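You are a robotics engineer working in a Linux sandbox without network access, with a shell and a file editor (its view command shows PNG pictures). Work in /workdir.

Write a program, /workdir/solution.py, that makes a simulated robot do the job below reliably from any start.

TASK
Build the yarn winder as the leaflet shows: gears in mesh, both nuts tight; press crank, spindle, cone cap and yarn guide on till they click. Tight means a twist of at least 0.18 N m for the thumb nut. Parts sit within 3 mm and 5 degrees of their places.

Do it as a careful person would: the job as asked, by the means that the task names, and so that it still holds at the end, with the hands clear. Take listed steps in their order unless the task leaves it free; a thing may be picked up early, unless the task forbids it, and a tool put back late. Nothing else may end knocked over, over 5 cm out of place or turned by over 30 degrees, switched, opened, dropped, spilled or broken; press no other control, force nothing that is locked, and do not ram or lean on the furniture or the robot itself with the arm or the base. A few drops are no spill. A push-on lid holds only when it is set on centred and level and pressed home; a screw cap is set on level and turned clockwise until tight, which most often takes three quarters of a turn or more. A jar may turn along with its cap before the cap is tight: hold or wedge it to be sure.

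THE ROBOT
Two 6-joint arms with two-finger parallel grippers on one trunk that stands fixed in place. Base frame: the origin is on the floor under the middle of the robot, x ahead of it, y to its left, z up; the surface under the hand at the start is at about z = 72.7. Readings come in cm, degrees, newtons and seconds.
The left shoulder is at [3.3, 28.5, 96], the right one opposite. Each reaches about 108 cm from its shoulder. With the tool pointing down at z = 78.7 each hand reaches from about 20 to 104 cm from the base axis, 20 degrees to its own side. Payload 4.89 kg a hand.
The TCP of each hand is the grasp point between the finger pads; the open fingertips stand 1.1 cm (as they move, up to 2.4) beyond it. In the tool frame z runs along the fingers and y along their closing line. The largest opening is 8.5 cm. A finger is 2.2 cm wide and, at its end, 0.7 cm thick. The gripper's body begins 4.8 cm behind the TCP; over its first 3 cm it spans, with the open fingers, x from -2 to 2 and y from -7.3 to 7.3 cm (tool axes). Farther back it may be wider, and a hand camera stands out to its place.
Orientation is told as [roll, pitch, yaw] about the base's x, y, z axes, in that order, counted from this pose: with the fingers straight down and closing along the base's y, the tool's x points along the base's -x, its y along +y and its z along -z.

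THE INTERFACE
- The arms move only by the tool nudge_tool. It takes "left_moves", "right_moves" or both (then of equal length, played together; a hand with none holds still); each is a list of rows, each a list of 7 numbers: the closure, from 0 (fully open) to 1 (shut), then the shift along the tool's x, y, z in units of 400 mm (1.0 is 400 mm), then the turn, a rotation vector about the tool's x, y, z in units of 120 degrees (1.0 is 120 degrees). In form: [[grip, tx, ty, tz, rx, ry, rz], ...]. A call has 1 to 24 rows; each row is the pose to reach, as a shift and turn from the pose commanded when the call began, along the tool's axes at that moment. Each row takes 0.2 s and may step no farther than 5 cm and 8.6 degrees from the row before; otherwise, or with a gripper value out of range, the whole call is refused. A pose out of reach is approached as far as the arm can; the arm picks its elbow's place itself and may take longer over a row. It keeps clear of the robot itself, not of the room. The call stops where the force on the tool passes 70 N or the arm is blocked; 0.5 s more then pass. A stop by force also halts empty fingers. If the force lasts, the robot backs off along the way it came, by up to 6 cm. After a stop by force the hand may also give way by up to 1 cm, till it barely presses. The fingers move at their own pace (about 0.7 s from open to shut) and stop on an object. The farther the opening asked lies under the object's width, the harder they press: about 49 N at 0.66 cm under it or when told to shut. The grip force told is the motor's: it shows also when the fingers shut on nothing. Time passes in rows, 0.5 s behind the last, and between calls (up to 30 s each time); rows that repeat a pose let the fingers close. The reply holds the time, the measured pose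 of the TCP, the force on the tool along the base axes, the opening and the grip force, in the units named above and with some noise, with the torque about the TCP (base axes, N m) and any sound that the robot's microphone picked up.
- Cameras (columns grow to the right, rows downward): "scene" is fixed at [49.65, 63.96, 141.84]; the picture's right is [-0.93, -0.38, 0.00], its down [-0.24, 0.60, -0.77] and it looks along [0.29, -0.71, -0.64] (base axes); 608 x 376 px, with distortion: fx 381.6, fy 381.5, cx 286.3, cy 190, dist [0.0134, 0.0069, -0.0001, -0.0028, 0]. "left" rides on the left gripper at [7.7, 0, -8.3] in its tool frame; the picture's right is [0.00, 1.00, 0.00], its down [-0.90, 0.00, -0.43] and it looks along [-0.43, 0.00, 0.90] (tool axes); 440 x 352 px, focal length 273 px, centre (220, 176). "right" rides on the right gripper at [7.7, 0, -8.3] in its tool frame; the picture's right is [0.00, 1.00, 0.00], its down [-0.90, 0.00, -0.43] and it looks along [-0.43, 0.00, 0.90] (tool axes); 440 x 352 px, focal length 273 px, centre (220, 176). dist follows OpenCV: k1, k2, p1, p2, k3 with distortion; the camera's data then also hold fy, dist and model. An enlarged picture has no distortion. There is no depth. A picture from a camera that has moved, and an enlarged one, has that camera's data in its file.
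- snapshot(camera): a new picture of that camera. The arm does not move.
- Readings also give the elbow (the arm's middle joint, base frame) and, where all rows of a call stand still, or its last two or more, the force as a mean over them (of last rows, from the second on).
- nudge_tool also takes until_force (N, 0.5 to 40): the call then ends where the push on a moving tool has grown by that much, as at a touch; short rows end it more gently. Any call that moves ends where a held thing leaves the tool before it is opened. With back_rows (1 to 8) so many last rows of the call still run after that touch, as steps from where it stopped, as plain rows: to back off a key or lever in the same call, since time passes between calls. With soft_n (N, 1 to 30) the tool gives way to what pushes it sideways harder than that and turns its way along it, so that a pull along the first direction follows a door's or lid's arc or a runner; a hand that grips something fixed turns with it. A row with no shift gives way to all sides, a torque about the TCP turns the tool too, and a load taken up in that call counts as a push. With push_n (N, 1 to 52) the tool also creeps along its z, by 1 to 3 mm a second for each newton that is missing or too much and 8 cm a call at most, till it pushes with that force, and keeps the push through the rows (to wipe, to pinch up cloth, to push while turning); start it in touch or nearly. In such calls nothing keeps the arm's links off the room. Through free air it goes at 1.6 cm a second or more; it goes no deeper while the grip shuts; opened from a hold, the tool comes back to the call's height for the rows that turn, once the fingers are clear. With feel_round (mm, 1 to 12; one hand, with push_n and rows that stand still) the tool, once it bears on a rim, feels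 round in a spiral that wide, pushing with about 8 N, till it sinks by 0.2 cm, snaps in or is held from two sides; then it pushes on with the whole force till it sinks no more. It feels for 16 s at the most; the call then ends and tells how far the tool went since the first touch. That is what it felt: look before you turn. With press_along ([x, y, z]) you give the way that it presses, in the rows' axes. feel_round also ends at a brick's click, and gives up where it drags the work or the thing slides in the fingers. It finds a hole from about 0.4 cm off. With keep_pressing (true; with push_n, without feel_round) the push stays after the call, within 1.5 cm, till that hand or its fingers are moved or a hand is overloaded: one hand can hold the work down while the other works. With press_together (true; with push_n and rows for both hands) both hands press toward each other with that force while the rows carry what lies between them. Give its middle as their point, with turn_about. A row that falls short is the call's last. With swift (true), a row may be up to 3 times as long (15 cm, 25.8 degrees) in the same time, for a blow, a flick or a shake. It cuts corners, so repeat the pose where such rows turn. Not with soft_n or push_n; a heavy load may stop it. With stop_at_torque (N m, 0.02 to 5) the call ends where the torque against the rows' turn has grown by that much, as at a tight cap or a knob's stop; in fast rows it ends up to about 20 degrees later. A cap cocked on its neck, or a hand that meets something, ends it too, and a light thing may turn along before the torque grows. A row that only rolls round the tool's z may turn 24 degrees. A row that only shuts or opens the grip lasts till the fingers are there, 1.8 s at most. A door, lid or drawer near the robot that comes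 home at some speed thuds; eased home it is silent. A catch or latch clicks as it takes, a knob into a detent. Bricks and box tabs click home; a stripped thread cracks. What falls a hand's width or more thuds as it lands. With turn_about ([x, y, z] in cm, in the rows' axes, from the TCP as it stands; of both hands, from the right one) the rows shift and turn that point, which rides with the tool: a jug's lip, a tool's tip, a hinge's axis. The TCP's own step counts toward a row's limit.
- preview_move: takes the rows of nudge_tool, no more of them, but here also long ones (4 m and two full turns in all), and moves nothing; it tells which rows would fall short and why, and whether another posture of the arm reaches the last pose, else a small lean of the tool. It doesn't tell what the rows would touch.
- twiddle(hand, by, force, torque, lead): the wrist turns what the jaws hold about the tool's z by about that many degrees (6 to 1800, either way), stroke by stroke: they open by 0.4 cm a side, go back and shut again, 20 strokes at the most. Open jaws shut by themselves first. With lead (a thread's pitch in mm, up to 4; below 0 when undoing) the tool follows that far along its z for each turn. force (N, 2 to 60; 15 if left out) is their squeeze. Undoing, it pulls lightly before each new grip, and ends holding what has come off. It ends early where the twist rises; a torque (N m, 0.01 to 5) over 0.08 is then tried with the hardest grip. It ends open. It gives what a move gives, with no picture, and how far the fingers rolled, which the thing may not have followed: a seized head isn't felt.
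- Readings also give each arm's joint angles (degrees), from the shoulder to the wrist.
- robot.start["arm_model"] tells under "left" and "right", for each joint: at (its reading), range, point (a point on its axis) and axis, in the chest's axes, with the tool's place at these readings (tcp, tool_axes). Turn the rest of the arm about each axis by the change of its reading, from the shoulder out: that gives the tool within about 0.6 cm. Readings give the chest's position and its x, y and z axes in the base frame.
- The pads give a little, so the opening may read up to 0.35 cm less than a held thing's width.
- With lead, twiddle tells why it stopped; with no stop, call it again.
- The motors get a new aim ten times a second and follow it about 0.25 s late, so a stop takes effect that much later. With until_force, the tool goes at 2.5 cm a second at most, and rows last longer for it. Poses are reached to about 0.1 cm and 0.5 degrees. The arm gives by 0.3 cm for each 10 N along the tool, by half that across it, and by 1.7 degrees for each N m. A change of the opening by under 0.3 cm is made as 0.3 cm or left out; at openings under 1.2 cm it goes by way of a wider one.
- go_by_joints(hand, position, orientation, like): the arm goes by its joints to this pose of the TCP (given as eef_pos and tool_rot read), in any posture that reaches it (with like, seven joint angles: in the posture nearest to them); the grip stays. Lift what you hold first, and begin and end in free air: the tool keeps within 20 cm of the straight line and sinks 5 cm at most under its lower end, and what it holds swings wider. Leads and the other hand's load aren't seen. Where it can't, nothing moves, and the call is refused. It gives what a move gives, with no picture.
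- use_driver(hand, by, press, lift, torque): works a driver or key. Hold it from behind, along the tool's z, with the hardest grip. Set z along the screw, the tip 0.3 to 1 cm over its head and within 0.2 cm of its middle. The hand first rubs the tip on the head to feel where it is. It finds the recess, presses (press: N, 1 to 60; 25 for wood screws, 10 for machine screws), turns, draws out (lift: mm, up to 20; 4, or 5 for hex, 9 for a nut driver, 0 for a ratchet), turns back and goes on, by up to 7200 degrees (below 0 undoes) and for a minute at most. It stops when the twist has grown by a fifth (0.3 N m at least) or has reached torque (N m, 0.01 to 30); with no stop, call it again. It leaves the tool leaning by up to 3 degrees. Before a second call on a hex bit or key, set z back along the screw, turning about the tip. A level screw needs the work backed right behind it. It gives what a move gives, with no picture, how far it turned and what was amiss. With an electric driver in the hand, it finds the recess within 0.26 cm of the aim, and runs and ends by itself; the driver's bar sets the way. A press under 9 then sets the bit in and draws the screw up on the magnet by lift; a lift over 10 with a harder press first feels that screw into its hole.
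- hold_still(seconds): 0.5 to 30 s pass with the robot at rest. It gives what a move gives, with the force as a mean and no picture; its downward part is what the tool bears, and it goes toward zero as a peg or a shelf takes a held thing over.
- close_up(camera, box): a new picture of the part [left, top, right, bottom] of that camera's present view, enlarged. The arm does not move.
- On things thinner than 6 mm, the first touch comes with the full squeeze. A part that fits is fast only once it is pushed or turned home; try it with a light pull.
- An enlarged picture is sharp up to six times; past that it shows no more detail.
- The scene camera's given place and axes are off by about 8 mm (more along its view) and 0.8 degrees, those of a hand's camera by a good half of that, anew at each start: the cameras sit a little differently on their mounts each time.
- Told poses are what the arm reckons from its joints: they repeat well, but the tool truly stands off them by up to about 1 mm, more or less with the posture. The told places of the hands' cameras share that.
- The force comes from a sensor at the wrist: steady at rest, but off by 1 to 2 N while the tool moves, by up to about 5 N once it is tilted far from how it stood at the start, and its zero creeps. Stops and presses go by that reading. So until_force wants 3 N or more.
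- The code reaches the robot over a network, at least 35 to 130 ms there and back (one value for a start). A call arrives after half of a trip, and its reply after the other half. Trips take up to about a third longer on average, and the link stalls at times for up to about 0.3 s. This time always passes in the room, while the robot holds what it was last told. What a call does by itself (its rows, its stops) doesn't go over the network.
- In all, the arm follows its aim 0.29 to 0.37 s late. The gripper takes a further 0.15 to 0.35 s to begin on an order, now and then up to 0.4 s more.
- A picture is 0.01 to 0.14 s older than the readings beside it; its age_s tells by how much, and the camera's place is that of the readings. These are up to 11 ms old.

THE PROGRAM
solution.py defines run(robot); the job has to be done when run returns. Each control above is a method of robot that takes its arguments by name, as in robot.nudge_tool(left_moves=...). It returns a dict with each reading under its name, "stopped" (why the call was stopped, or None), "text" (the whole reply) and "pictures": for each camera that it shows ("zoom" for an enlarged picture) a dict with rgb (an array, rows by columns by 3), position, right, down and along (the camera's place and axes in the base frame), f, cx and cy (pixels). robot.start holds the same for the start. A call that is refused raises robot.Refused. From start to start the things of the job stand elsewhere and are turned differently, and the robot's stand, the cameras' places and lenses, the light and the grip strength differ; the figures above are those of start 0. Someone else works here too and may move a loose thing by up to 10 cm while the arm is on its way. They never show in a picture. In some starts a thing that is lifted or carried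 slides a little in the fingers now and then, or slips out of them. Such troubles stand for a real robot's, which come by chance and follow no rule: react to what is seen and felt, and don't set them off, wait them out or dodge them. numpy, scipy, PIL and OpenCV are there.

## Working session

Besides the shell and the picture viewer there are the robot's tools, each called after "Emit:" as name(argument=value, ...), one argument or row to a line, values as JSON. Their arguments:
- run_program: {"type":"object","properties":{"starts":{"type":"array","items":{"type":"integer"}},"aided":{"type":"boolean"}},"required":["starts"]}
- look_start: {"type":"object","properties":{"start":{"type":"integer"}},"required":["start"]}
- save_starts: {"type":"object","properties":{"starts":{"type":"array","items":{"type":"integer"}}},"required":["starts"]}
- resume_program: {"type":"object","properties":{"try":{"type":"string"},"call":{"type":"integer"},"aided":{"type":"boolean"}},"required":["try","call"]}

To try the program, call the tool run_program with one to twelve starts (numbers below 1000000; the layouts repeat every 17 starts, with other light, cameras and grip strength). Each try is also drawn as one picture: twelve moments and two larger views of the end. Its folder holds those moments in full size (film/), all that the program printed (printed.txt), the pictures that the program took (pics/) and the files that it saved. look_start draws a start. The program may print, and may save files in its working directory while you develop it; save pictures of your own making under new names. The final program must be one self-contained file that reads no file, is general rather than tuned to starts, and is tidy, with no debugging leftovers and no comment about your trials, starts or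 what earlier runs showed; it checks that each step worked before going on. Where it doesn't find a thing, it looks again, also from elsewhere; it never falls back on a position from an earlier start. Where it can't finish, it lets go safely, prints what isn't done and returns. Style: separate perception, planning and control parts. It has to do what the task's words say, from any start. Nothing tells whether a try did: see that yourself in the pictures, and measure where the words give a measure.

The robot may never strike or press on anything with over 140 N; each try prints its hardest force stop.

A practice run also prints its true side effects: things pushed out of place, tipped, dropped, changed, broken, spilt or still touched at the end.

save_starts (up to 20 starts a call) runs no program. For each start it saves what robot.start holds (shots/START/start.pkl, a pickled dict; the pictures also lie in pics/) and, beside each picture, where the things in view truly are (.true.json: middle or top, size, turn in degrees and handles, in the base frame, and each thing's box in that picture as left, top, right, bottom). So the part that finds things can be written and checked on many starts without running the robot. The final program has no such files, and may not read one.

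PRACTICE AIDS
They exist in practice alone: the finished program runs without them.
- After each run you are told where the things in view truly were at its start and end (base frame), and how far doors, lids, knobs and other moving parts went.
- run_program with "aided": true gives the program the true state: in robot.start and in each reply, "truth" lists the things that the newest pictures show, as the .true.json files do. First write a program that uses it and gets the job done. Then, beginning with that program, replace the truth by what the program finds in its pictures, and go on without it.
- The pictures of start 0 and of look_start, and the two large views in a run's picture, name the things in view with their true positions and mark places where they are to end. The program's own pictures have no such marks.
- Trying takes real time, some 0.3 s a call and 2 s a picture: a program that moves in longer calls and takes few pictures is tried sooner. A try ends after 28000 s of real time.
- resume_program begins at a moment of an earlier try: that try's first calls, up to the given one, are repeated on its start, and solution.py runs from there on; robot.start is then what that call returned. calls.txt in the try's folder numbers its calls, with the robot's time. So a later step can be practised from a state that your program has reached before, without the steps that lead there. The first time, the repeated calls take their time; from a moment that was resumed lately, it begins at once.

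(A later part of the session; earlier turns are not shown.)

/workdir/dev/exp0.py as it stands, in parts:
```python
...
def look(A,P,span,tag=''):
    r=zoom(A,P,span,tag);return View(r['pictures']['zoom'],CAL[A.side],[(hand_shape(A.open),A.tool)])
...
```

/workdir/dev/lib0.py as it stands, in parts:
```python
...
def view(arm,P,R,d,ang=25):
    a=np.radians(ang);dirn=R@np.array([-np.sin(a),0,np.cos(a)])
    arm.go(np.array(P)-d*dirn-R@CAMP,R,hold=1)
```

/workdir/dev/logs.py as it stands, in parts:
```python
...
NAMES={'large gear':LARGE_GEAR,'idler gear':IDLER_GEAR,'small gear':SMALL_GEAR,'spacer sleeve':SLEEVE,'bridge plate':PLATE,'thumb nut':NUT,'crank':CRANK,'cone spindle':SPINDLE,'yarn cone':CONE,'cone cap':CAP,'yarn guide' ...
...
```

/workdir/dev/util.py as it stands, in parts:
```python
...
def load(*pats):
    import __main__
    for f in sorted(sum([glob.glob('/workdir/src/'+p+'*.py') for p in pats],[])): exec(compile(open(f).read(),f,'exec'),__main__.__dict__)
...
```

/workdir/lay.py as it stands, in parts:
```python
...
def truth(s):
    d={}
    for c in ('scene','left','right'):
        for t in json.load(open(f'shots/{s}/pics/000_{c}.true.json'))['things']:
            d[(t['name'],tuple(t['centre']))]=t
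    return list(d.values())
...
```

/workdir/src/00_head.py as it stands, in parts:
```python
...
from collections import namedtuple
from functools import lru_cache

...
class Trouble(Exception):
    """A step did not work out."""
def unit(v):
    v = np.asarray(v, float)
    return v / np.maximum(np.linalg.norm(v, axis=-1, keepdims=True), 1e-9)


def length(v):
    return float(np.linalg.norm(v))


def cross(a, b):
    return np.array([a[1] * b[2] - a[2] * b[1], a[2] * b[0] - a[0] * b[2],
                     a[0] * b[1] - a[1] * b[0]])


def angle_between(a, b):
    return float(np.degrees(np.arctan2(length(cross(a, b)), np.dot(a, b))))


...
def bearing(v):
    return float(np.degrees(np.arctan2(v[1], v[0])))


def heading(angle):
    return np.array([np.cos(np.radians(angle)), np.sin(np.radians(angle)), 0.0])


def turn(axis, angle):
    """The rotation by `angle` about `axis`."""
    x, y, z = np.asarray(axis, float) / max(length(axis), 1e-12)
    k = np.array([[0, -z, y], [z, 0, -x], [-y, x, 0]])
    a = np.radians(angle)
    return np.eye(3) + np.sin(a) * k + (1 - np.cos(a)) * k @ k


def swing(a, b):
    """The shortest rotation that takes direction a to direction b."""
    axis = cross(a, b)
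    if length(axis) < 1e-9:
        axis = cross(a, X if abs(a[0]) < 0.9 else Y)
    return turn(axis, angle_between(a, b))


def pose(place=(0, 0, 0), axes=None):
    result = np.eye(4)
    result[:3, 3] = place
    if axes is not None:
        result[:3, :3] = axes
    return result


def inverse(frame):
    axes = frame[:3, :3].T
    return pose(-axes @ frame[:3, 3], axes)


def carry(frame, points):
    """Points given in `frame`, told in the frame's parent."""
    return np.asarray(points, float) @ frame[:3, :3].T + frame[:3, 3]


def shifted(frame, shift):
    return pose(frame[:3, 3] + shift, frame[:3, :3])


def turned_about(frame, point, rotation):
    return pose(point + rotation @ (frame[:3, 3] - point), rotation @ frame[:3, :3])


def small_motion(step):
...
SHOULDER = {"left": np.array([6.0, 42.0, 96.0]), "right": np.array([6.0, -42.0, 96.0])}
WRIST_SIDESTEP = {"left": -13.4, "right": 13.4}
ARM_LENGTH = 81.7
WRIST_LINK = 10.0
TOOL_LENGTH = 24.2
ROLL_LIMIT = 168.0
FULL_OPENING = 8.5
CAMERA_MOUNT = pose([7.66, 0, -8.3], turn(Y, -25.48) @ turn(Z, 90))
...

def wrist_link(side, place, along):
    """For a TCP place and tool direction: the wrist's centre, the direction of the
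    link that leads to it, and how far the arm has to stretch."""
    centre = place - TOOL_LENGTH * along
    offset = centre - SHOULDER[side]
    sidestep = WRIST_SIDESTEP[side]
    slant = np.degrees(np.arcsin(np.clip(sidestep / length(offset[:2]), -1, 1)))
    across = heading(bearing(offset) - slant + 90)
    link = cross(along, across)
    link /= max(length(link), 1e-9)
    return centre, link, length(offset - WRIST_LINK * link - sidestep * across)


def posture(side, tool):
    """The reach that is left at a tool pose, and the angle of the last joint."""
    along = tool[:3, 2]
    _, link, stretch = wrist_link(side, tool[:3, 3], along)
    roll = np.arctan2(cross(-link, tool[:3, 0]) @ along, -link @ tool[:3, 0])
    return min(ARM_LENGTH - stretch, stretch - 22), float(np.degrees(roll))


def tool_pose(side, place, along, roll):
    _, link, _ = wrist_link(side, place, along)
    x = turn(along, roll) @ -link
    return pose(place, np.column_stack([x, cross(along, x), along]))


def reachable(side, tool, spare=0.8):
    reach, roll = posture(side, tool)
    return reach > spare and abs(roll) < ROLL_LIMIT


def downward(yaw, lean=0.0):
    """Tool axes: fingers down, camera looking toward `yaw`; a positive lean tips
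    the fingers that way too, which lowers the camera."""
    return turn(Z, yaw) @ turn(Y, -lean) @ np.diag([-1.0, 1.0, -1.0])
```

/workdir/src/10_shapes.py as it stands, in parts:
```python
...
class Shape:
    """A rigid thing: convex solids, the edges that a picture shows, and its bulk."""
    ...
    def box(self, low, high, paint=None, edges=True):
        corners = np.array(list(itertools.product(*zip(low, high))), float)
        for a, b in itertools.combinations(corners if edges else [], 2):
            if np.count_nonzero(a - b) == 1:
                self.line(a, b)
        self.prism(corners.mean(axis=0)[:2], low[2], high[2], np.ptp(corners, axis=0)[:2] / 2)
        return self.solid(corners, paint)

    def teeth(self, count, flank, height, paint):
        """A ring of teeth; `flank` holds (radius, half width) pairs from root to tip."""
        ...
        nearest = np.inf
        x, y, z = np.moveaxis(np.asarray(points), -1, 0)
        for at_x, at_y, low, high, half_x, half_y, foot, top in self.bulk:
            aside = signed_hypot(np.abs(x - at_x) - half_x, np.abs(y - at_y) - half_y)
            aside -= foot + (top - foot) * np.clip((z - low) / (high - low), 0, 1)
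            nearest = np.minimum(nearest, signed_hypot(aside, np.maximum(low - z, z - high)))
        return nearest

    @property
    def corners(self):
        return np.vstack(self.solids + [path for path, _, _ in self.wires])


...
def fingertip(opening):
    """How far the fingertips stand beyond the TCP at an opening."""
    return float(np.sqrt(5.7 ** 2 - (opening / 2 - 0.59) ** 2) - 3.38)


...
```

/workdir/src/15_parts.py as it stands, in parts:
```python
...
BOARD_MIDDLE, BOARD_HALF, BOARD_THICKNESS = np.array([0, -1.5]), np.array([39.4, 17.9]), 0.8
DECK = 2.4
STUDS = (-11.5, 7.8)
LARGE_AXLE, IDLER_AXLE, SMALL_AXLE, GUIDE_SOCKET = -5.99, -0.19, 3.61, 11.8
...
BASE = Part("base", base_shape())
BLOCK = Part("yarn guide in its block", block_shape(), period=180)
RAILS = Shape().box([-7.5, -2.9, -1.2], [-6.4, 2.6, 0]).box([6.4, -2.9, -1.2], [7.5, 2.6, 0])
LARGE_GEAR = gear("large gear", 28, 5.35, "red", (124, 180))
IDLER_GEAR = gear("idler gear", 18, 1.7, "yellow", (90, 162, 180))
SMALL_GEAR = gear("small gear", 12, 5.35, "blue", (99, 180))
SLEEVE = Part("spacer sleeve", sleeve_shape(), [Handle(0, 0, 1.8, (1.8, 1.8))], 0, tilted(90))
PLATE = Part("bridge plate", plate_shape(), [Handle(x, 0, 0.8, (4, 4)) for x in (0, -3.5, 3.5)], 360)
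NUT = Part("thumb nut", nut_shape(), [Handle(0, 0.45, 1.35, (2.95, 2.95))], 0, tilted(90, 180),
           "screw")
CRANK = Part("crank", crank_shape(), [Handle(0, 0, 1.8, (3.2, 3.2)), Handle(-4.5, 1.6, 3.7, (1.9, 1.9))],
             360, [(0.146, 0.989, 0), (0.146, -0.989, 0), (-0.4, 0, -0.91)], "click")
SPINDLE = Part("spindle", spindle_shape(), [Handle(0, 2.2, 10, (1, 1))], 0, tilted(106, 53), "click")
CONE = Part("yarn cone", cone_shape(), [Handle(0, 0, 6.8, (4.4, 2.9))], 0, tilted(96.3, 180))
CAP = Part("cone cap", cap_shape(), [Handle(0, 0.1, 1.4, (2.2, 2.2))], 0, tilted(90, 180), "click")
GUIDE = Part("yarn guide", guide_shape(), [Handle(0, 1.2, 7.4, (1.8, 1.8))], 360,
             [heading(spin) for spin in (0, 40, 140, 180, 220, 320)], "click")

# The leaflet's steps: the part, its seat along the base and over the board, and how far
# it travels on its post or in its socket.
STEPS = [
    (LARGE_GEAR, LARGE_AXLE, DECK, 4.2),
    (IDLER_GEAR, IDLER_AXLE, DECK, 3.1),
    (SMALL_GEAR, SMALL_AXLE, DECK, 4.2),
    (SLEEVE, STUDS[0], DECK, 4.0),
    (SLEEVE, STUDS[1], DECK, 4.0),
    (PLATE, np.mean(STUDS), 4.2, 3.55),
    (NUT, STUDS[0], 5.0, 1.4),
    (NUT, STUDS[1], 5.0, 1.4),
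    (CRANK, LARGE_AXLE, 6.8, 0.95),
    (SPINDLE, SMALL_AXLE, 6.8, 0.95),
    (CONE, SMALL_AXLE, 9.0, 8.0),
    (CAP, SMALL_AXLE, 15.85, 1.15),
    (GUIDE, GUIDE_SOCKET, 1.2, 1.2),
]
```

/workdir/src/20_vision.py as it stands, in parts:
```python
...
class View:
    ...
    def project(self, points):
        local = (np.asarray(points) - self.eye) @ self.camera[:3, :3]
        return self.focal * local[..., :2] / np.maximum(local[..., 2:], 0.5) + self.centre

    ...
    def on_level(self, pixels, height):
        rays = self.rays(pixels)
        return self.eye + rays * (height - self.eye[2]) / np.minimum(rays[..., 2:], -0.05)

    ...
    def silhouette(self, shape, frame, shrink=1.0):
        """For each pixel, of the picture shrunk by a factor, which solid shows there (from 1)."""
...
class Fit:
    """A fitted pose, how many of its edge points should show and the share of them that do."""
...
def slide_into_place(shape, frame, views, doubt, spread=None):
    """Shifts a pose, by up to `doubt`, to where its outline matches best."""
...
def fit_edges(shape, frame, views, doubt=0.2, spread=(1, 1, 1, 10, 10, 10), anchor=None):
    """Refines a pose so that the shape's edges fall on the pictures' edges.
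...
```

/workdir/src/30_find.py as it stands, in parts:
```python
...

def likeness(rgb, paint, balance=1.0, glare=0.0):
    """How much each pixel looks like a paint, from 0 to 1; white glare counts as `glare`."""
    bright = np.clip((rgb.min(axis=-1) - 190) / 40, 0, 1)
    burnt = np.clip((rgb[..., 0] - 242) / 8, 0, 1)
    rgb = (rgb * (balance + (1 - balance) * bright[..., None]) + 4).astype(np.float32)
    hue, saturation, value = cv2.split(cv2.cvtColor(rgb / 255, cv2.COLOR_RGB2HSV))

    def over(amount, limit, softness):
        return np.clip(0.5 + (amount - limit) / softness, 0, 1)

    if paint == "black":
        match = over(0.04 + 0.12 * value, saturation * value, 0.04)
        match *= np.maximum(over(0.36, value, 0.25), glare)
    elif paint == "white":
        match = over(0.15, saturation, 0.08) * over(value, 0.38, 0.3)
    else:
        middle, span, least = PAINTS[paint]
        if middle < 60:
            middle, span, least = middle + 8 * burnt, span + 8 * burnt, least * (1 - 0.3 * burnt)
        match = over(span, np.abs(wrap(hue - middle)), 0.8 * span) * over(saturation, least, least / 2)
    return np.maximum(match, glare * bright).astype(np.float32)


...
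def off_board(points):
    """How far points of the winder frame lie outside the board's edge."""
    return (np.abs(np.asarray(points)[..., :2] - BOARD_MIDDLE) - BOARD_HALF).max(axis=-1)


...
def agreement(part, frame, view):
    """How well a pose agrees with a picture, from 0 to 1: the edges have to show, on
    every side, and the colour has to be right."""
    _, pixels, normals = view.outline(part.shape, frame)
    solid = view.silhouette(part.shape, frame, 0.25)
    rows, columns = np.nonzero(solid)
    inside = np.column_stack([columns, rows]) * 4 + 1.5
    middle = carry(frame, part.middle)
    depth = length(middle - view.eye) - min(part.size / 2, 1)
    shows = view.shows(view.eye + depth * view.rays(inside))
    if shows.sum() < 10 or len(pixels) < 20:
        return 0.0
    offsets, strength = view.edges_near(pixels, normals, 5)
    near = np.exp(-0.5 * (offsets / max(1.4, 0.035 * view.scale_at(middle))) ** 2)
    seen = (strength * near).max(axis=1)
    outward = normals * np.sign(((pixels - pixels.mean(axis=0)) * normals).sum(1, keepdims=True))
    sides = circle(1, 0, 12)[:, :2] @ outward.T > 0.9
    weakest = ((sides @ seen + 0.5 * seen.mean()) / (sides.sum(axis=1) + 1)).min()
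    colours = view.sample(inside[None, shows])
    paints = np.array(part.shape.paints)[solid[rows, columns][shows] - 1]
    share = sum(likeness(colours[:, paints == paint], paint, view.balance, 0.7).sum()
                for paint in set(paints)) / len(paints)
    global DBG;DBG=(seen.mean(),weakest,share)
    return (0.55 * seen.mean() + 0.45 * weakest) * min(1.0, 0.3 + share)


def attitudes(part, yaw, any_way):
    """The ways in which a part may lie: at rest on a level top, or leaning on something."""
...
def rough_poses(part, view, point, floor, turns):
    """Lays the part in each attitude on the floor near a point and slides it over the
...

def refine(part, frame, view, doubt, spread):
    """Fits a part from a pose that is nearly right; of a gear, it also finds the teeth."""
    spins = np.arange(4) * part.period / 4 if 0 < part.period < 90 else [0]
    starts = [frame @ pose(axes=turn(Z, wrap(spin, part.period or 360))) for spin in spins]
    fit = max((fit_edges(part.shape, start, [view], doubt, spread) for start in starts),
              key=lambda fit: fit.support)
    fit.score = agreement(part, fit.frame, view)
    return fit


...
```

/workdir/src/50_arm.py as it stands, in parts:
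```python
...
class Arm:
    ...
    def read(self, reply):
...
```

View /tmp/m.png

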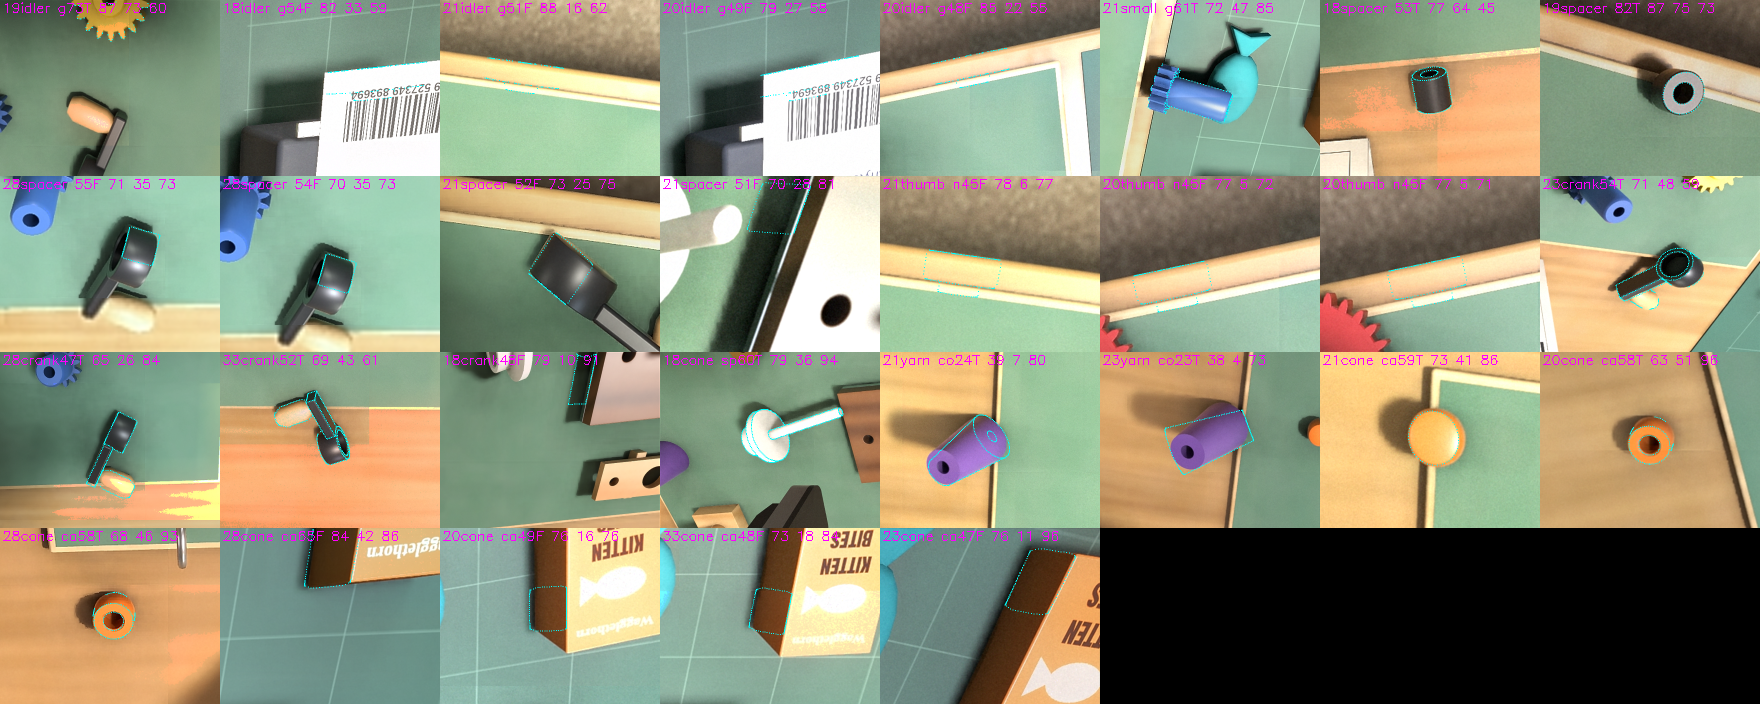

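```bash
cd /workdir && python - <<'E'
s=open('src/00_head.py').read()
a=s.index('def wrist_link(');b=s.index('def downward(')
s=s[:a]+'''def wrist_link(side, place, along):
    """For TCP places and tool directions: the direction of the link that leads to the
    wrist's centre, the joint at which it begins, and the end of the forearm."""
    centre = place - TOOL_LENGTH * along
    ahead, aside, _ = np.moveaxis(centre - SHOULDER[side], -1, 0)
    sidestep = WRIST_SIDESTEP[side]
    facing = np.arctan2(aside, ahead) - np.arcsin(np.clip(sidestep / np.hypot(ahead, aside), -1, 1))
    across = np.stack([-np.sin(facing), np.cos(facing), 0 * facing], axis=-1)
    link = unit(np.cross(along, across))
    joint = centre - WRIST_LINK * link
    return link, joint, joint - sidestep * across


def posture(side, tool):
    """The reach that is left at tool poses, and the angle of the last joint."""
    x, along = tool[..., :3, 0], tool[..., :3, 2]
    link, _, forearm = wrist_link(side, tool[..., :3, 3], along)
    stretch = np.linalg.norm(forearm - SHOULDER[side], axis=-1)
    roll = np.arctan2((np.cross(x, link) * along).sum(axis=-1), -(link * x).sum(axis=-1))
    return np.minimum(ARM_LENGTH - stretch, stretch - 22), np.degrees(roll)


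def tool_poses(side, places, alongs, rolls):
    link, _, _ = wrist_link(side, places, alongs)
    rolls = np.radians(rolls)[:, None]
    x = np.cross(link, alongs) * np.sin(rolls) - link * np.cos(rolls)
    tools = np.tile(np.eye(4), (len(x), 1, 1))
    tools[:, :3] = np.stack(np.broadcast_arrays(x, np.cross(alongs, x), alongs, places), axis=-1)
    return tools


def reachable(side, tool, spare=0.6):
    reach, roll = posture(side, tool)
    return (reach > spare) & (np.abs(roll) < ROLL_LIMIT)


'''+s[b:]
s=s.replace('''def shifted(frame, shift):
    return pose(frame[:3, 3] + shift, frame[:3, :3])
''','''def shifted(frame, shift):
    return pose(shift) @ frame


def spun(frame, angle):
    """A pose turned about its own z."""
    return frame @ pose(axes=turn(Z, angle))
''')
open('src/00_head.py','w').write(s)

s=open('src/10_shapes.py').read()
s=s.replace('''    @property
    def corners(self):
        return np.vstack(self.solids + [path for path, _, _ in self.wires])
''','''    @cached_property
    def corners(self):
        return np.vstack(self.solids + [path for path, _, _ in self.wires])

    @cached_property
    def skin(self):
        """A few points spread over the shape."""
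        points = np.vstack([self.corners] + self.points)
        return points[np.unique((points / 0.8).round(), axis=0, return_index=True)[1]]


class Group:
    """Shapes, each with its pose, that are seen and fitted as one."""

    def __init__(self, members):
        self.members = [(shape, place, inverse(place)) for shape, place in members]

    def hides(self, points, eye, skin=-0.012):
        return np.any([shape.hides(carry(back, points), carry(back, eye), skin)
                       for shape, _, back in self.members], axis=0)

    def edges_from(self, eye):
        points, tangents = [], []
        for shape, place, back in self.members:
            own, along = shape.edges_from(carry(back, eye))
            points.append(carry(place, own))
            tangents.append(along @ place[:3, :3].T)
        points, tangents = np.vstack(points), np.vstack(tangents)
        shows = ~self.hides(points, eye)
        return points[shows], tangents[shows]
''')
open('src/10_shapes.py','w').write(s)
s=open('src/00_head.py').read()
s=s.replace('from functools import lru_cache','from functools import cached_property, lru_cache')
open('src/00_head.py','w').write(s)

s=open('src/15_parts.py').read()
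a=s.index("# The leaflet's steps")
s=s[:a]+'''# The leaflet's steps: the part, its seat along the base and over the board, and how far
# it travels on its post or in its socket.
Step = namedtuple("Step", "part x height travel")
STEPS = [
    Step(LARGE_GEAR, LARGE_AXLE, DECK, 4.2),
    Step(IDLER_GEAR, IDLER_AXLE, DECK, 3.1),
    Step(SMALL_GEAR, SMALL_AXLE, DECK, 4.2),
    Step(SLEEVE, STUDS[0], DECK, 4.0),
    Step(SLEEVE, STUDS[1], DECK, 4.0),
    Step(PLATE, np.mean(STUDS), 4.2, 3.55),
    Step(NUT, STUDS[0], 5.0, 1.4),
    Step(NUT, STUDS[1], 5.0, 1.4),
    Step(CRANK, LARGE_AXLE, 6.8, 0.95),
    Step(SPINDLE, SMALL_AXLE, 6.8, 0.95),
    Step(CONE, SMALL_AXLE, 9.0, 8.0),
    Step(CAP, SMALL_AXLE, 15.85, 1.15),
    Step(GUIDE, GUIDE_SOCKET, 1.2, 1.2),
]
MESHES_WITH = {IDLER_GEAR: LARGE_GEAR, SMALL_GEAR: IDLER_GEAR}
'''
s=s.replace('''RAILS = Shape()''','''BOARD = Shape().box([*BOARD_MIDDLE - BOARD_HALF, -3], [*BOARD_MIDDLE + BOARD_HALF, 0], edges=False)
LEAFLET = Shape().box([-28, 0, 5.5], [33, 15, 29.5], edges=False)
LEAFLET_PLACE = pose([0, 18.5, 0], turn(X, -25))
RAILS = Shape()''')
open('src/15_parts.py','w').write(s)

s=open('src/30_find.py').read()
s=s.replace("    global DBG;DBG=(seen.mean(),weakest,share)\n","")
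s=s.replace("    return (0.55 * seen.mean() + 0.45 * weakest) * min(1.0, 0.3 + share)","""    framed = view.frames(view.project(carry(frame, part.shape.skin))).mean()
    return (0.55 * seen.mean() + 0.45 * weakest) * min(1.0, 0.3 + share) * min(1.0, 0.2 + framed)""")
a=s.index('def refine(')
s=s[:a]+'''def refine(part, frame, views, doubt, spread):
    """Fits a part from a pose that is nearly right; of a gear, it also finds the teeth."""
    spins = np.array([0, 0.25, -0.25, 0.5]) * part.period if 0 < part.period < 90 else [0]
    fit = max((fit_edges(part.shape, spun(frame, spin), views, doubt, spread) for spin in spins),
              key=lambda fit: fit.support)
    fit.score = float(np.mean([agreement(part, fit.frame, view) for view in views]))
    return fit


def merit(fit):
    """Ranks the fits of one part: of two that agree alike, more edges tell more."""
    return fit.score + max(0, fit.score - 0.3) * fit.count ** 0.5


def recognise(part, view, point, floor, yaw):
    """The poses that a part may have near a point of a picture, the best first."""
    fits = [Fit(pose(point))]
    for any_way in (False, True) if part.rests else (False,):
        leaning = 0
        for frame in rough_poses(part, view, point, floor, attitudes(part, yaw, any_way)):
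            level = part.round and abs(frame[2, 2]) > 0.999
            leaning += not level
            if level or leaning <= 4:
                fits.append(refine(part, frame, [view], 0.1 + 0.025 * part.size, LOOSELY))
        fits.sort(key=merit, reverse=True)
        if not (0.12 if part.size > 6 else 0.35) < fits[0].score < SURE:
            break
    return fits


def examine(part, frame, views, floor, yaw):
    """Fits a part, thought to lie at a pose, to pictures from several places."""
    def fit_from(start):
        return refine(part, slide_into_place(part.shape, start, views, 0.8), views, 0.15, LOOSELY)

    fits = [fit_from(frame)]
    if fits[0].score < SURE + 0.05:
        guesses = recognise(part, views[-1], carry(frame, part.middle), floor, yaw)
        fits += [fit_from(guess.frame) for guess in guesses[:3] if guess.score > 0.25]
    fit = max(fits, key=merit)
    if part is SLEEVE and fit.frame[2, 2] < 0:
        fit.frame = fit.frame @ pose(2 * part.middle, turn(X, 180))
    if fit.frame[2, 2] > 0.99 and abs(fit.frame[2, 3] - floor) < 0.4:
        level = turned_about(fit.frame, carry(fit.frame, part.middle), swing(fit.frame[:3, 2], Z))
        standing = refine(part, level, views, 0.1, (0.5, 0.5, 0.5, 0.05, 0.05, 5))
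        if standing.score > fit.score - 0.08:
            return standing
    return fit


def searched_area(view, board):
    """The pixels that show the table round the board, clear of the hand and the leaflet."""
    pixels = np.dstack(np.meshgrid(*map(np.arange, view.size)))
    spots = carry(inverse(board), view.on_level(pixels, board[2, 3] + 1))
    x, y = spots[..., 0], spots[..., 1]
    hand = cv2.dilate(view.silhouette(*view.screens[0]), np.ones((25, 25))) > 0
    leaflet = (y > 21) & (np.abs(x - 2.5) < 27)
    on_table = (off_board(spots) < 16) & (y > -24)
    return on_table & view.frames(pixels, 12) & (pixels[..., 1] < 255) & ~hand & ~leaflet


def fit_held(part, frame, grip, view):
    """The pose of a part in the fingers, and whether it has slid; `grip` lies where the
    pads hold it and has the tool's axes."""
    inside = inverse(grip) @ frame
    held = Group([(part.shape, inside)])
    still = fit_edges(held, grip, [view], 0.08, (0.03, 0.05, 0.02, 0.3, 0.15, 2))
    spread, slid = (0.4, 0.06, 0.4, 5 if part in (CONE, PLATE) else 0.5, 5, 4), []
    for pitch in (0, -8, 8, -20, 20) if still.support < 0.55 else (0,):
        start = slide_into_place(held, grip @ pose(axes=turn(Y, pitch)), [view], 0.8, spread)
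        slid.append(fit_edges(held, start, [view], 0.25, spread))
    slid = max(slid, key=lambda fit: fit.support)
    has_slid = slid.support > max(still.support + 0.1, 0.4)
    return (slid if has_slid else still).frame @ inside, has_slid


def fit_on_post(part, seat, travel, view):
    """The pose of a part that should have gone down its post to a seat."""
    fits = [refine(part, shifted(seat, height * Z), [view], 0.12, (0.04, 0.04, 0.3, 1.5, 1.5, 8))
            for height in np.arange(0, travel + 0.3, 0.6)]
    best = max(fits, key=lambda fit: fit.support)
    return best if best.support > fits[0].support + 0.08 else fits[0]


'''
s=s.replace('''

def likeness(''','''
# Scores from which a match is worth a second look, is believed, and needs no second look.
POSSIBLE, LIKELY, SURE = 0.42, 0.5, 0.66
LOOSELY = (0.7, 0.7, 0.7, 6, 6, 6)


def likeness(''',1).replace('''0.09)}

# Scores''','''0.09)}
# Scores''')
open('src/30_find.py','w').write(s)
E
cat > src/40_plan.py <<'E'
# ---------------------------------------------------------------------------
# Planning: room for the hand, and ways through it
# ---------------------------------------------------------------------------

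HOVER = 8.0
JAW_PLAY = 1.2
PARKED = {"left": pose([42, 52, 103], downward(0)), "right": pose([42, -52, 103], downward(0))}
PARKED_ARM = Shape().box([-8, -12, -45], [40, 12, 2], edges=False)
FINGER_BALLS = 50


def other(side):
    return "right" if side == "left" else "left"


@lru_cache(maxsize=None)
def hand_balls(opening):
    """Balls that fill the hand, the fingers' first: x, y, z and radius in the tool's frame."""
    inner, tip, wide = opening / 2, fingertip(opening) + 0.1, opening / FULL_OPENING
    half = [(x, inner + 0.35, tip - back, 0.37) for x in (-0.75, 0, 0.75)
            for back in (0.37, 1.1, 1.9, 2.7, 3.5)]
    half += [(x, inner + y, tip, 0) for x in (-1.1, 1.1) for y in (0, 0.7)]
    half += [(x, inner + 0.85, tip - back, 0.47) for x in (-0.4, 0.4) for back in (1.2, 2.3, 3.4)]
    knuckle, elbow = np.array([inner + 2, tip - 4.8]), np.array([5.6 + 0.7 * wide, -6.5 - 2.1 * wide])
    half += [(x, *at, 1) for x in (-0.9, 0.9)
             for at in (knuckle - [1, 0], knuckle, (knuckle + elbow) / 2, elbow, (0.7, -5.8))]
    balls = [(x, side * y, z, radius) for x, y, z, radius in half for side in (-1, 1)]
    balls += [(0, y, -8, 2.2) for y in (-2.4, 0, 2.4)] + [(0, 0, z, 4.4) for z in range(-29, -12, 4)]
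    return np.array(balls + [(-4.3, 0, -10, 2), (8.05, 0, -10, 2.4), (5, 0, -11.5, 2)])


def arm_balls(side, tools, openings):
    """The centres and radii of the balls that fill the hand and wrist at tool poses."""
    kinds, index = np.unique(np.round(openings * np.ones(len(tools)), 1), return_inverse=True)
    balls = np.array([hand_balls(min(opening, FULL_OPENING)) for opening in kinds])[index]
    centres = balls[..., :3] @ tools[:, :3, :3].transpose(0, 2, 1) + tools[:, None, :3, 3]
    _, joint, forearm = wrist_link(side, tools[:, :3, 3], tools[:, :3, 2])
    wrist = np.stack([joint, (joint + forearm) / 2, forearm], axis=1)
    return np.hstack([centres, wrist]), np.hstack([balls[..., 3], np.full((len(tools), 3), 5.5)])


class Thing:
    """A loose part, where it lies and how sure that is."""

    def __init__(self, part, frame, score):
        self.part, self.frame, self.score = part, frame, score

    @property
    def middle(self):
        return carry(self.frame, self.part.middle)

    def distance(self, points):
        return self.part.shape.distance(carry(inverse(self.frame), points))


class Scene:
    """What is known to stand on the table."""

    def __init__(self, board):
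        self.board = self.winder = board
        self.loose, self.seated, self.fixtures, self.mishaps = [], [], [], []

    @property
    def built(self):
        """The base and what has been put on it, in the winder frame."""
        return [(BASE.shape, np.eye(4))] + [(part.shape, place) for part, place in self.seated]

    def floor_at(self, point):
        """The height of the top that a part near this point would lie on."""
        if np.all(np.abs(carry(inverse(self.winder), point)[:2]) < [13.8, 5.5]):
            return self.winder[2, 3] + DECK
        beside = off_board(carry(inverse(self.board), point)) > 0.5
        return self.board[2, 3] - BOARD_THICKNESS * beside

    def lacking(self, part, least=0.0):
        """How many more of a part are needed than have been seen with some certainty."""
        needed = sum(step.part is part for step in STEPS[len(self.seated):])
        return needed - sum(thing.part is part and thing.score >= least for thing in self.loose)

    def note(self, thing):
        """Adds a sighting; of those that overlap or are one too many, the surer stay."""
        sightings, self.loose = self.loose + [thing], []
        for new in sorted(sightings, key=lambda sighting: -sighting.score):
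            core = (carry(new.frame, new.part.shape.skin) + new.middle) / 2
            if self.lacking(new.part) > 0 and all(np.mean(old.distance(core) < 0.2) < 0.3
                                                  for old in self.loose):
                self.loose.append(new)

    def gaps(self, centres, radii=0.0, without=None, floor=True):
        """How far balls are from everything known, up to 8 cm."""
        radii = np.broadcast_to(radii, centres.shape[:-1])
        gaps = np.full(radii.shape, 8.0)
        obstacles = self.fixtures + [(LEAFLET, self.board @ LEAFLET_PLACE)]
        obstacles += [(shape, self.winder @ place) for shape, place in self.built]
        obstacles += [(thing.part.shape, thing.frame) for thing in self.loose if thing is not without]
        if floor:
            obstacles.append((BOARD, self.board))
            gaps = np.minimum(gaps, centres[..., 2] - radii - self.board[2, 3] + BOARD_THICKNESS)
        for shape, frame in obstacles:
            own = carry(inverse(frame), centres)
            outside = np.maximum(shape.corners.min(axis=0) - own, own - shape.corners.max(axis=0))
            near = outside.max(axis=-1) - radii - 0.5 < gaps
            gaps[near] = np.minimum(gaps[near], shape.distance(own[near]) - radii[near])
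        return gaps

    def room(self, side, tools, openings, without=None):
        """At each tool pose, the room round the fingers and round the rest of the hand."""
        centres, radii = arm_balls(side, tools, openings)
        gaps = self.gaps(centres, radii, without)
        idle = PARKED_ARM.distance(carry(inverse(PARKED[other(side)]), centres)) - radii
        return gaps[:, :FINGER_BALLS].min(axis=1), np.minimum(gaps, idle)[:, FINGER_BALLS:].min(axis=1)


def straight_way(side, start, end, step):
    """Tool poses, a row apart, along a line; where that is out of reach it bends inward."""
    rolls = posture(side, np.array([start, end]))[1]
    count = max(1, int(np.ceil(length(end[:3, 3] - start[:3, 3]) / step)))
    while True:
        pace = np.ones(count)
        pace[[0, -1]] = 0.5 if step > 1 else 1
        share = np.r_[0, np.cumsum(pace)][:, None] / pace.sum()
        places = start[:3, 3] + share * (end[:3, 3] - start[:3, 3])
        alongs = unit(start[:3, 2] + share * (end[:3, 2] - start[:3, 2]))
        for _ in range(3):
            tools = tool_poses(side, places, alongs, rolls[0] + share[:, 0] * np.diff(rolls))
            short = np.maximum(0, 0.2 - posture(side, tools)[0])[:, None]
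            outward = (places - SHOULDER[side]) * [1, 1, 0]
            places = places - short * unit(outward) * np.sign(np.linalg.norm(outward, axis=1) - 55)[:, None]
        cosines = ((tools[1:, :3, :3] * tools[:-1, :3, :3]).sum(axis=(1, 2)) - 1) / 2
        strides = np.linalg.norm(np.diff(tools[:, :3, 3], axis=0), axis=1)
        if count > 300 or (cosines.min() > np.cos(np.radians(7.6)) and strides.max() < 1.01 * step):
            return list(tools[1:])
        count += 1 + count // 12


def plan_way(scene, side, start, end, opening, load=None):
    """Tool poses that lead up, across and down, as low as there is room for hand and load."""
    step = 3.0 if load else 4.4
    lowest = max(start[2, 3], end[2, 3])
    for height in np.arange(lowest, max(lowest, scene.board[2, 3] + 40) + 1, 2.0):
        corners = [shifted(tool, (height - tool[2, 3]) * Z) for tool in (start, end)]
        across = straight_way(side, *corners, step)
        tools = np.array(corners[:1] + straight_way(side, *corners, 1.0))
        room = np.min(scene.room(side, tools, opening))
        if load:
            skin = carry(load.inside, load.part.shape.skin)
            room = min(room, scene.gaps(np.array([carry(tool, skin) for tool in tools])).min())
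        if room > min(2.0, 0.5 + 0.15 * len(tools)):
            up = straight_way(side, start, corners[0], step) if height > start[2, 3] + 0.05 else []
            down = straight_way(side, corners[1], end, step) if height > end[2, 3] + 0.05 else []
            return up + across + down + [end]
    raise Trouble("there is no clear way for the hand")


def first_free(scene, side, tools, least):
    """The first of some tool poses that is in reach and has room round it."""
    tools = np.array(tools)
    free = reachable(side, tools) & (np.min(scene.room(side, tools, FULL_OPENING), axis=0) > least)
    if not free.any():
        raise Trouble("there is no place to look from")
    return tools[np.argmax(free)]


def plan_look(scene, side, point, distance, slant=14):
    """A tool pose from which the hand's camera sees a point, as nearly from above as can be."""
    tools, hinge = [], heading(bearing(point - SHOULDER[side]) - 90)
    for farther, lean in sorted(itertools.product(range(0, 41, 6), range(0, 51, 10)), key=sum):
        axes = turn(hinge, lean) @ downward(0)
        eye = point - (distance + farther) * (axes @ turn(Y, -slant) @ Z)
        tools.append(pose(eye - axes @ CAMERA_MOUNT[:3, 3], axes))
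    return first_free(scene, side, tools, 2.5)


def plan_peek(scene, side, hover):
    """A tool pose beside another, for a second view."""
    shifts = [hover[:3, :3] @ [x, y, -back] for back in (3, 8)
              for x, y in ((0, 7), (0, -7), (-7, 0), (5, 0))]
    return first_free(scene, side, [shifted(hover, shift) for shift in shifts if shift[2] > 0], 2.0)


def plan_arc(scene, side, place, opening, without=None):
    """The widest range of the last joint through which the upright hand can turn at a place."""
    rolls = np.arange(-160, 161, 4.0)
    tools = tool_poses(side, place, -Z, rolls)
    fingers, rest = scene.room(side, tools, opening, without)
    free = reachable(side, tools, 0.3) & (fingers > 0.22) & (rest > 0.4)
    runs = [[roll for roll, _ in run] for is_free, run in
            itertools.groupby(zip(rolls, free), key=lambda pair: pair[1]) if is_free]
    if not runs:
        raise Trouble("there is no room for the upright hand")
    widest = max(runs, key=lambda run: len(run) - abs(np.mean(run)) / 100)
    return widest[0], widest[-1]


# ---------------------------------------------------------------------------
# Planning: grasps, and where to set a part down to take it anew
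# ---------------------------------------------------------------------------

# Points of a pad, from its middle line and from its tip, that may lie on a handle.
PAD_POINTS = [(0, back) for back in (0.15, 0.3, 0.5, 0.8, 1.2, 1.8)]
PAD_POINTS += [(aside, back) for aside in (-0.65, 0.65) for back in (0.35, 0.55)]
REGRASP_COST = 2.5

Grasps = namedtuple("Grasps", "tools widths contacts costs")
# One pick and put: the arm, its grasp in the part's frame, and the pose to put the part
# down at, which is None for its seat.
Move = namedtuple("Move", "side tool width contact stage")


def contact_span(handle, height, aside, back, lean, margin):
    """The heights on a handle that lie on the pad, at least `margin` inside its rim."""
    heights = np.arange(handle.low, handle.high + 0.01, 0.05)
    x = aside - (heights - height) * np.sin(np.radians(lean))
    z = back + (heights - height) * np.cos(np.radians(lean))
    return heights[(np.abs(x) < 1.1 - margin) & (z > margin) & (z < 3.7 - margin)]


@lru_cache(maxsize=None)
def grasps_of(part):
    """The ways to hold a part, in its own frame: a row for each, a column for each spin."""
    spins = np.array([pose(axes=turn(Z, spin)) for spin in range(0, 360, 180 if part is PLATE else 20)])
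    skews = (0, -8, 8, -16, 16, -24, 24) if part is PLATE else (0,)
    rows = []
    for handle in part.handles:
        heights = np.linspace(handle.low, handle.high, 3 + int((handle.high - handle.low) / 1.6))[1:-1]
        for height, (aside, back), lean, skew in itertools.product(
                heights, PAD_POINTS, range(-165, 181, 15), skews):
            firm = contact_span(handle, height, aside, back, lean, 0.22)
            if len(firm) < 6 or (aside and lean % 180 == 0):
                continue
            width = np.interp(contact_span(handle, height, aside, back, lean, 0),
                              (handle.low, handle.high), handle.widths).max()
            tool = pose(height * Z, turn(X, skew) @ downward(0, lean))
            tools = pose(handle.x * X) @ spins @ tool @ pose([-aside, 0, back - fingertip(width)])
            balls = hand_balls(round(width + 0.6, 1))
            gaps = part.shape.distance([carry(tool, balls[:, :3]) for tool in tools]) - balls[:, 3]
            fits = (gaps.min(axis=1) > 0.17) & (gaps[:, FINGER_BALLS:].min(axis=1) > 0.27)
            cost = 12 / (len(firm) + 2) + 0.1 * abs(handle.x) + (skew / 8) ** 2 + 2 * bool(skew)
            cost += 0.1 * (handle.high - firm.mean())
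            if fits.any():
                rows.append((tools, width, [handle.x, 0, firm.mean()], np.where(fits, cost, np.inf)))
    return Grasps(*map(np.array, zip(*rows)))


def reach_costs(scene, side, tools, openings, rise, easy_lean):
    """How awkward each tool pose is for the arm over a bare table; infinite if impossible."""
    lean = np.degrees(np.arccos(np.clip(-tools[:, 2, 2], -1, 1)))
    costs = np.full(len(tools), np.inf)
    some = np.flatnonzero(lean < min(63, 4 * easy_lean))
    for offset, shift in ((0, 0), (HOVER, 0), (0, rise)):
        some = some[reachable(side, shifted(tools[some], shift * Z) @ pose(-offset * Z))]
    if len(some):
        spare, roll = posture(side, tools[some])
        centres, radii = arm_balls(side, tools[some], openings[some])
        clear = (centres[..., 2] - radii).min(axis=1) > scene.floor_at(tools[some, :3, 3].mean(axis=0)) - DECK * (rise > 3)
        cost = (lean[some] / easy_lean) ** 2 + 0.8 / spare + (roll / 170) ** 4 + np.abs(roll) / 600
        costs[some] = np.where(clear, cost, np.inf)
    return costs


def room_costs(scene, side, tools, openings, without):
    """How tight each tool pose is among the things on the table; infinite if too tight."""
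    fingers, rest = scene.room(side, tools, openings, without)
    costs = 0.15 / np.maximum(fingers, 0.01) + 1.0 / np.maximum(rest, 0.01)
    centres, radii = arm_balls(side, tools, openings)
    own = carry(inverse(scene.board), centres)
    beside = np.maximum(0, off_board(own) + radii - 2)
    costs += 0.15 * (beside * np.clip(np.minimum(beside + 2, 7) + radii - own[..., 2], 0, 3)).max(axis=1)
    for mishap in scene.mishaps:
        alike = np.abs(tools[:, :3, 1] @ mishap[:3, 1]) * (tools[:, :3, 2] @ mishap[:3, 2])
        costs += 3 * (alike > 0.9) * (np.linalg.norm(tools[:, :3, 3] - mishap[:3, 3], axis=1) < 2)
    return np.where((fingers > 0.13) & (rest > 0.4), costs, np.inf)


class Station:
    """A pose of a part, with what each grasp of it costs one arm there."""

    def __init__(self, scene, side, part, frame, toll=0.0, rise=3.0, easy_lean=45):
        self.scene, self.side, self.frame, self.toll = scene, side, frame, toll
        grasps = grasps_of(part)
        self.tools = (frame @ grasps.tools).reshape(-1, 4, 4)
        self.openings = np.repeat(grasps.widths, grasps.costs.shape[1]) + JAW_PLAY
        costs = reach_costs(scene, side, self.tools, self.openings, rise, easy_lean)
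        self.costs = costs.reshape(grasps.costs.shape) + grasps.costs / 2
        self.checked = False

    def check(self, without):
        """Adds what the things round about cost."""
        some = np.flatnonzero(np.isfinite(self.costs))
        self.costs.flat[some] += room_costs(self.scene, self.side, self.tools[some],
                                            self.openings[some], without)
        self.checked = True


def seats(scene, step):
    """The poses in which a step's part may sit; gears have to mesh."""
    part, first = step.part, 0.0
    if part in MESHES_WITH:
        mate = MESHES_WITH[part]
        spin = bearing(dict(scene.seated)[mate][:3, 0])
        first = 180 + part.period * (0.5 - spin / mate.period)
    seat = scene.winder @ pose([step.x, 0, step.height])
    return [spun(seat, first + spin) for spin in np.arange(0, 359, part.period or 10)]


def stages(scene, part, without=None):
    """Poses in which a part can be set down on free spots of the board, each with a toll."""
    grid = np.array(list(itertools.product(range(-34, 35, 2), range(-14, 13, 2), [1.0])))
    spots = carry(scene.board, grid)
    room = np.minimum(scene.gaps(spots, without=without, floor=False), -off_board(grid))
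    tolls = 8 / np.maximum(room, 0.1) + 0.02 * np.abs(grid[:, 0]) + 0.02 * grid[:, 1]
    if without is not None:
        tolls += 0.01 * np.linalg.norm(spots - without.middle, axis=1)
    ups = [Z] * (part is not GUIDE) + part.rests[:1]
    for _ in range(6):
        best = np.argmin(tolls)
        if tolls[best] > 4:
            return
        for up in ups:
            for yaw in [0] if part.round and up is Z else range(0, 360, 30):
                axes = scene.board[:3, :3] @ turn(Z, yaw) @ swing(up, Z)
                frame = pose(spots[best] - axes @ part.middle, axes)
                frame[2, 3] = scene.board[2, 3] - (part.shape.corners @ axes[2]).min()
                skin = carry(frame, part.shape.skin)
                if (scene.gaps(skin, without=without, floor=False).min() > 1
                        and off_board(carry(inverse(scene.board), skin)).max() < -1):
                    yield frame, tolls[best] - 1 + (up is not Z)
        tolls[np.linalg.norm(grid - grid[best], axis=1) < 11] = np.inf


def easy_seat_lean(part):
    """The lean of the hand that is still easy when a part is put on."""
    return {NUT: 2.5, GUIDE: 35, PLATE: 30}.get(part, 13)


def cheapest_chain(starts, between, ends, is_round):
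    """The cheapest way from a start to an end, by way of up to three stages: its cost,
    the first grasp, and the stations in the order of their use."""
    def best_put(options):
        tables = np.array([(station.costs.min(axis=1, keepdims=True) if is_round else station.costs)
                           + station.toll + rest for station, rest, _ in options])
        return tables.min(axis=0), tables.argmin(axis=0), options

    def best_pick(stations):
        chains = []
        for station in stations:
            table, choice, options = puts[station.side]
            total = station.costs + table
            grasp = np.unravel_index(np.argmin(total), total.shape)
            put, _, later = options[np.broadcast_to(choice, total.shape)[grasp]]
            chains.append((total[grasp], grasp, [station, put] + later))
        return min(chains, key=lambda chain: chain[0])

    onward = []
    for _ in range(4 if between else 1):
        options = [(end, 0.0, []) for end in ends] + onward
        puts = {side: best_put([option for option in options if option[0].side == side])
                for side in SHOULDER}
        onward = []
        for pair in between:
            cost, _, later = best_pick(pair)
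            onward += [(station, cost + REGRASP_COST, later) for station in pair]
    return best_pick(starts)


def plan_move(scene, thing, step):
    """The next move that brings a loose part toward its seat."""
    part, frame = thing.part, thing.frame
    if part.round and part is not IDLER_GEAR and abs(frame[2, 2]) < 0.99:
        frame = spun(frame, bearing(frame[2]))
    frames = [frame] + [frame @ pose(2 * part.middle, turn(X, 180))] * (part is SLEEVE)
    starts = [Station(scene, side, part, start) for side in SHOULDER for start in frames]
    ends = [Station(scene, side, part, seats(scene, step)[0], 0, step.travel + 2.5, easy_seat_lean(part))
            for side in SHOULDER]
    between = None
    while True:
        cost, grasp, chain = cheapest_chain(starts, between or [], ends, part.round)
        if cost > 9 and between is None:
            between = [[Station(scene, side, part, stage, toll) for side in SHOULDER]
                       for stage, toll in stages(scene, part, thing)]
        elif np.isinf(cost):
            raise Trouble(f"no grasp brings the {part.name} to its place")
        elif all(station.checked for station in chain):
            grasps = grasps_of(part)
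            thing.frame = chain[0].frame
            return Move(chain[0].side, grasps.tools[grasp], grasps.widths[grasp[0]],
                        grasps.contacts[grasp[0]], chain[1].frame if len(chain) > 2 else None)
        else:
            for station in chain:
                if not station.checked:
                    station.check(thing)


def plan_put(scene, side, tool, load, goals, rise, easy_lean=45):
    """Of some poses for a held part, each with a toll, the one that is easiest to reach."""
    frames, tolls = map(np.array, zip(*goals))
    tools = frames @ inverse(load.inside)
    openings = np.full(len(tools), load.width + JAW_PLAY)
    costs = tolls + reach_costs(scene, side, shifted(tools, 0.15 * Z), openings, rise, easy_lean)
    some = np.flatnonzero(np.isfinite(costs))
    if len(some):
        costs[some] += room_costs(scene, side, shifted(tools[some], 0.15 * Z), openings[some], None)
    costs += np.abs(posture(side, tools)[1] - posture(side, tool)[1]) / 200
    costs += np.linalg.norm(tools[:, :3, 2] - tool[:3, 2], axis=1) / 2
    if np.isinf(costs.min()):
        raise Trouble(f"the {load.part.name} can't be put there as it is held")
    return frames[np.argmin(costs)]


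E
cat > dev/plantest.py <<'E'
exec(open('dev/util.py').read());load('0','1','2','3','4');exec(open('dev/logs.py').read())
import lay
def frame_of(part,t,floor):
    """approximate pose from the truth record"""
    tilt,yaw=t['tilt'],t['yaw']
    if part is CRANK: R=turn(Z,yaw)@swing(CRANK.rests[int(yaw*7)%2],Z)
    else: R=turn(Z,yaw)@turn(Y,tilt)
    F=pose(np.array(t['centre'])-R@part.middle,R)
    F[2,3]+=t['foot_top_z'][0]-carry(F,part.shape.corners)[:,2].min()
    return F
def scene_of(s):
    T=[t for t in lay.truth(s) if 'size' in t];tb=[t for t in T if t['name']=='winder base'][0]
    B=pose([*tb['centre'][:2],tb['foot_top_z'][0]],turn(Z,tb['yaw']));sc=Scene(B)
    for t in T:
        p=NAMES.get(t['name'])
        if p is BLOCK:
            F=B@pose([33,11,.4]);sc.loose.append(Thing(GUIDE,F,1));sc.fixtures.append((Shape().box([-2.5,-2.5,-.4],[2.5,2.5,1.2]),F))
        elif p is PLATE:
            F=B@pose([0,11.5,1.2]);sc.loose.append(Thing(p,F,1));sc.fixtures.append((RAILS,F))
        elif p:sc.loose.append(Thing(p,frame_of(p,t,B[2,3]),1))
    return sc
def lean(T):return angle_between(T[:3,2],-Z)
Load=namedtuple('Load','part inside width')
def sim(sc,steps=STEPS):
    for st in steps:
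        th=min([t for t in sc.loose if t.part is st.part],key=lambda t:length(t.middle-carry(sc.winder,[st.x,0,0])),default=None);out=[];t0=time.time()
        if th is None:print('  (no %s in truth)'%st.part.name);sc.seated.append((st.part,pose([st.x,0,st.height])));continue
        at=carry(inverse(sc.board),th.middle);tl=angle_between(th.frame[:3,2],Z);odd=False
        try:
            for k in range(5):
                m=plan_move(sc,th,st);T=th.frame@m.tool;ld=Load(st.part,inverse(m.tool),m.width);sc.loose.remove(th)
                plan_peek(sc,m.side,T@pose(-HOVER*Z))
                goals=seats(sc,st) if m.stage is None else [spun(m.stage,a) for a in range(0,360,10 if st.part.round else 360)]
                F=plan_put(sc,m.side,T,ld,[(g,0) for g in goals],st.travel+2.1 if m.stage is None else 3);P=F@m.tool
                way=plan_way(sc,m.side,shifted(T,2.5*Z),shifted(P,((st.travel if m.stage is None else 0)+1.5)*Z),m.width,ld)
                out.append('%s %d>%d tip%.2f%s h%d'%(m.side[0],lean(T),lean(P),carry(m.tool,[0,0,fingertip(m.width)])[2],' skew%d x%.1f'%(np.degrees(np.arcsin(m.tool[2,1])),m.contact[0]) if st.part is PLATE else '',max(w[2,3] for w in way)-sc.board[2,3]))
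                odd|=lean(T)>1 and st.part not in(GUIDE,)
                if m.stage is None:break
                th=Thing(st.part,F,1);sc.loose.append(th)
        except Trouble as e:
            out.append('FAIL '+str(e));odd=True
            if th in sc.loose:sc.loose.remove(th)
        if VERB or (len(out)>2 or 'FAIL' in out[-1] or (odd and st.part not in(CRANK,SPINDLE))):print('  %-13s'%st.part.name,at[:2].round(),'%d'%tl,' | '.join(out),'%.0fs'%(time.time()-t0),flush=True)
        sc.seated.append((st.part,pose([st.x,0,st.height])))
if __name__=='__main__':
    VERB=len(sys.argv)==2
    for s in map(int,sys.argv[1:]):
        sc=scene_of(s);print(s,sc.board[:3,3]);sim(sc)
E
export OMP_NUM_THREADS=1 OPENBLAS_NUM_THREADS=1; python dev/plantest.py 7
```

```text
7 [71.7 -3.2 73. ]
  large gear    [-33.  13.] 0 l 0>0 tip3.05 h15 1s
  idler gear    [-26.  -1.] 0 l 0>0 tip0.45 h13 0s
  small gear    [-16.  15.] 0 l 0>0 tip3.05 h15 1s
  spacer sleeve [-18.  -3.] 0 l 0>0 tip0.90 h13 1s
  spacer sleeve [ 5. -8.] 0 r 0>0 tip0.90 h13 1s
  bridge plate  [-0. 12.] 0 r 0>0 tip-0.10 skew0 x0.0 h13 1s
  thumb nut     [  2. -19.] 0 r 0>0 tip0.60 h12 0s
  thumb nut     [ 21. -11.] 0 r 0>0 tip0.60 h12 0s
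  crank         [-14. -14.] 90 FAIL no grasp brings the crank to its place 6s
  spindle       [21. -1.] 0 r 0>0 tip6.60 h20 2s
  yarn cone     [ 38. -10.] 0 r 0>0 tip4.23 h26 2s
  cone cap      [39.  5.] 0 r 0>0 tip0.60 h23 0s
  yarn guide    [33. 11.] 0 r 14>14 tip5.46 h15 1s
```

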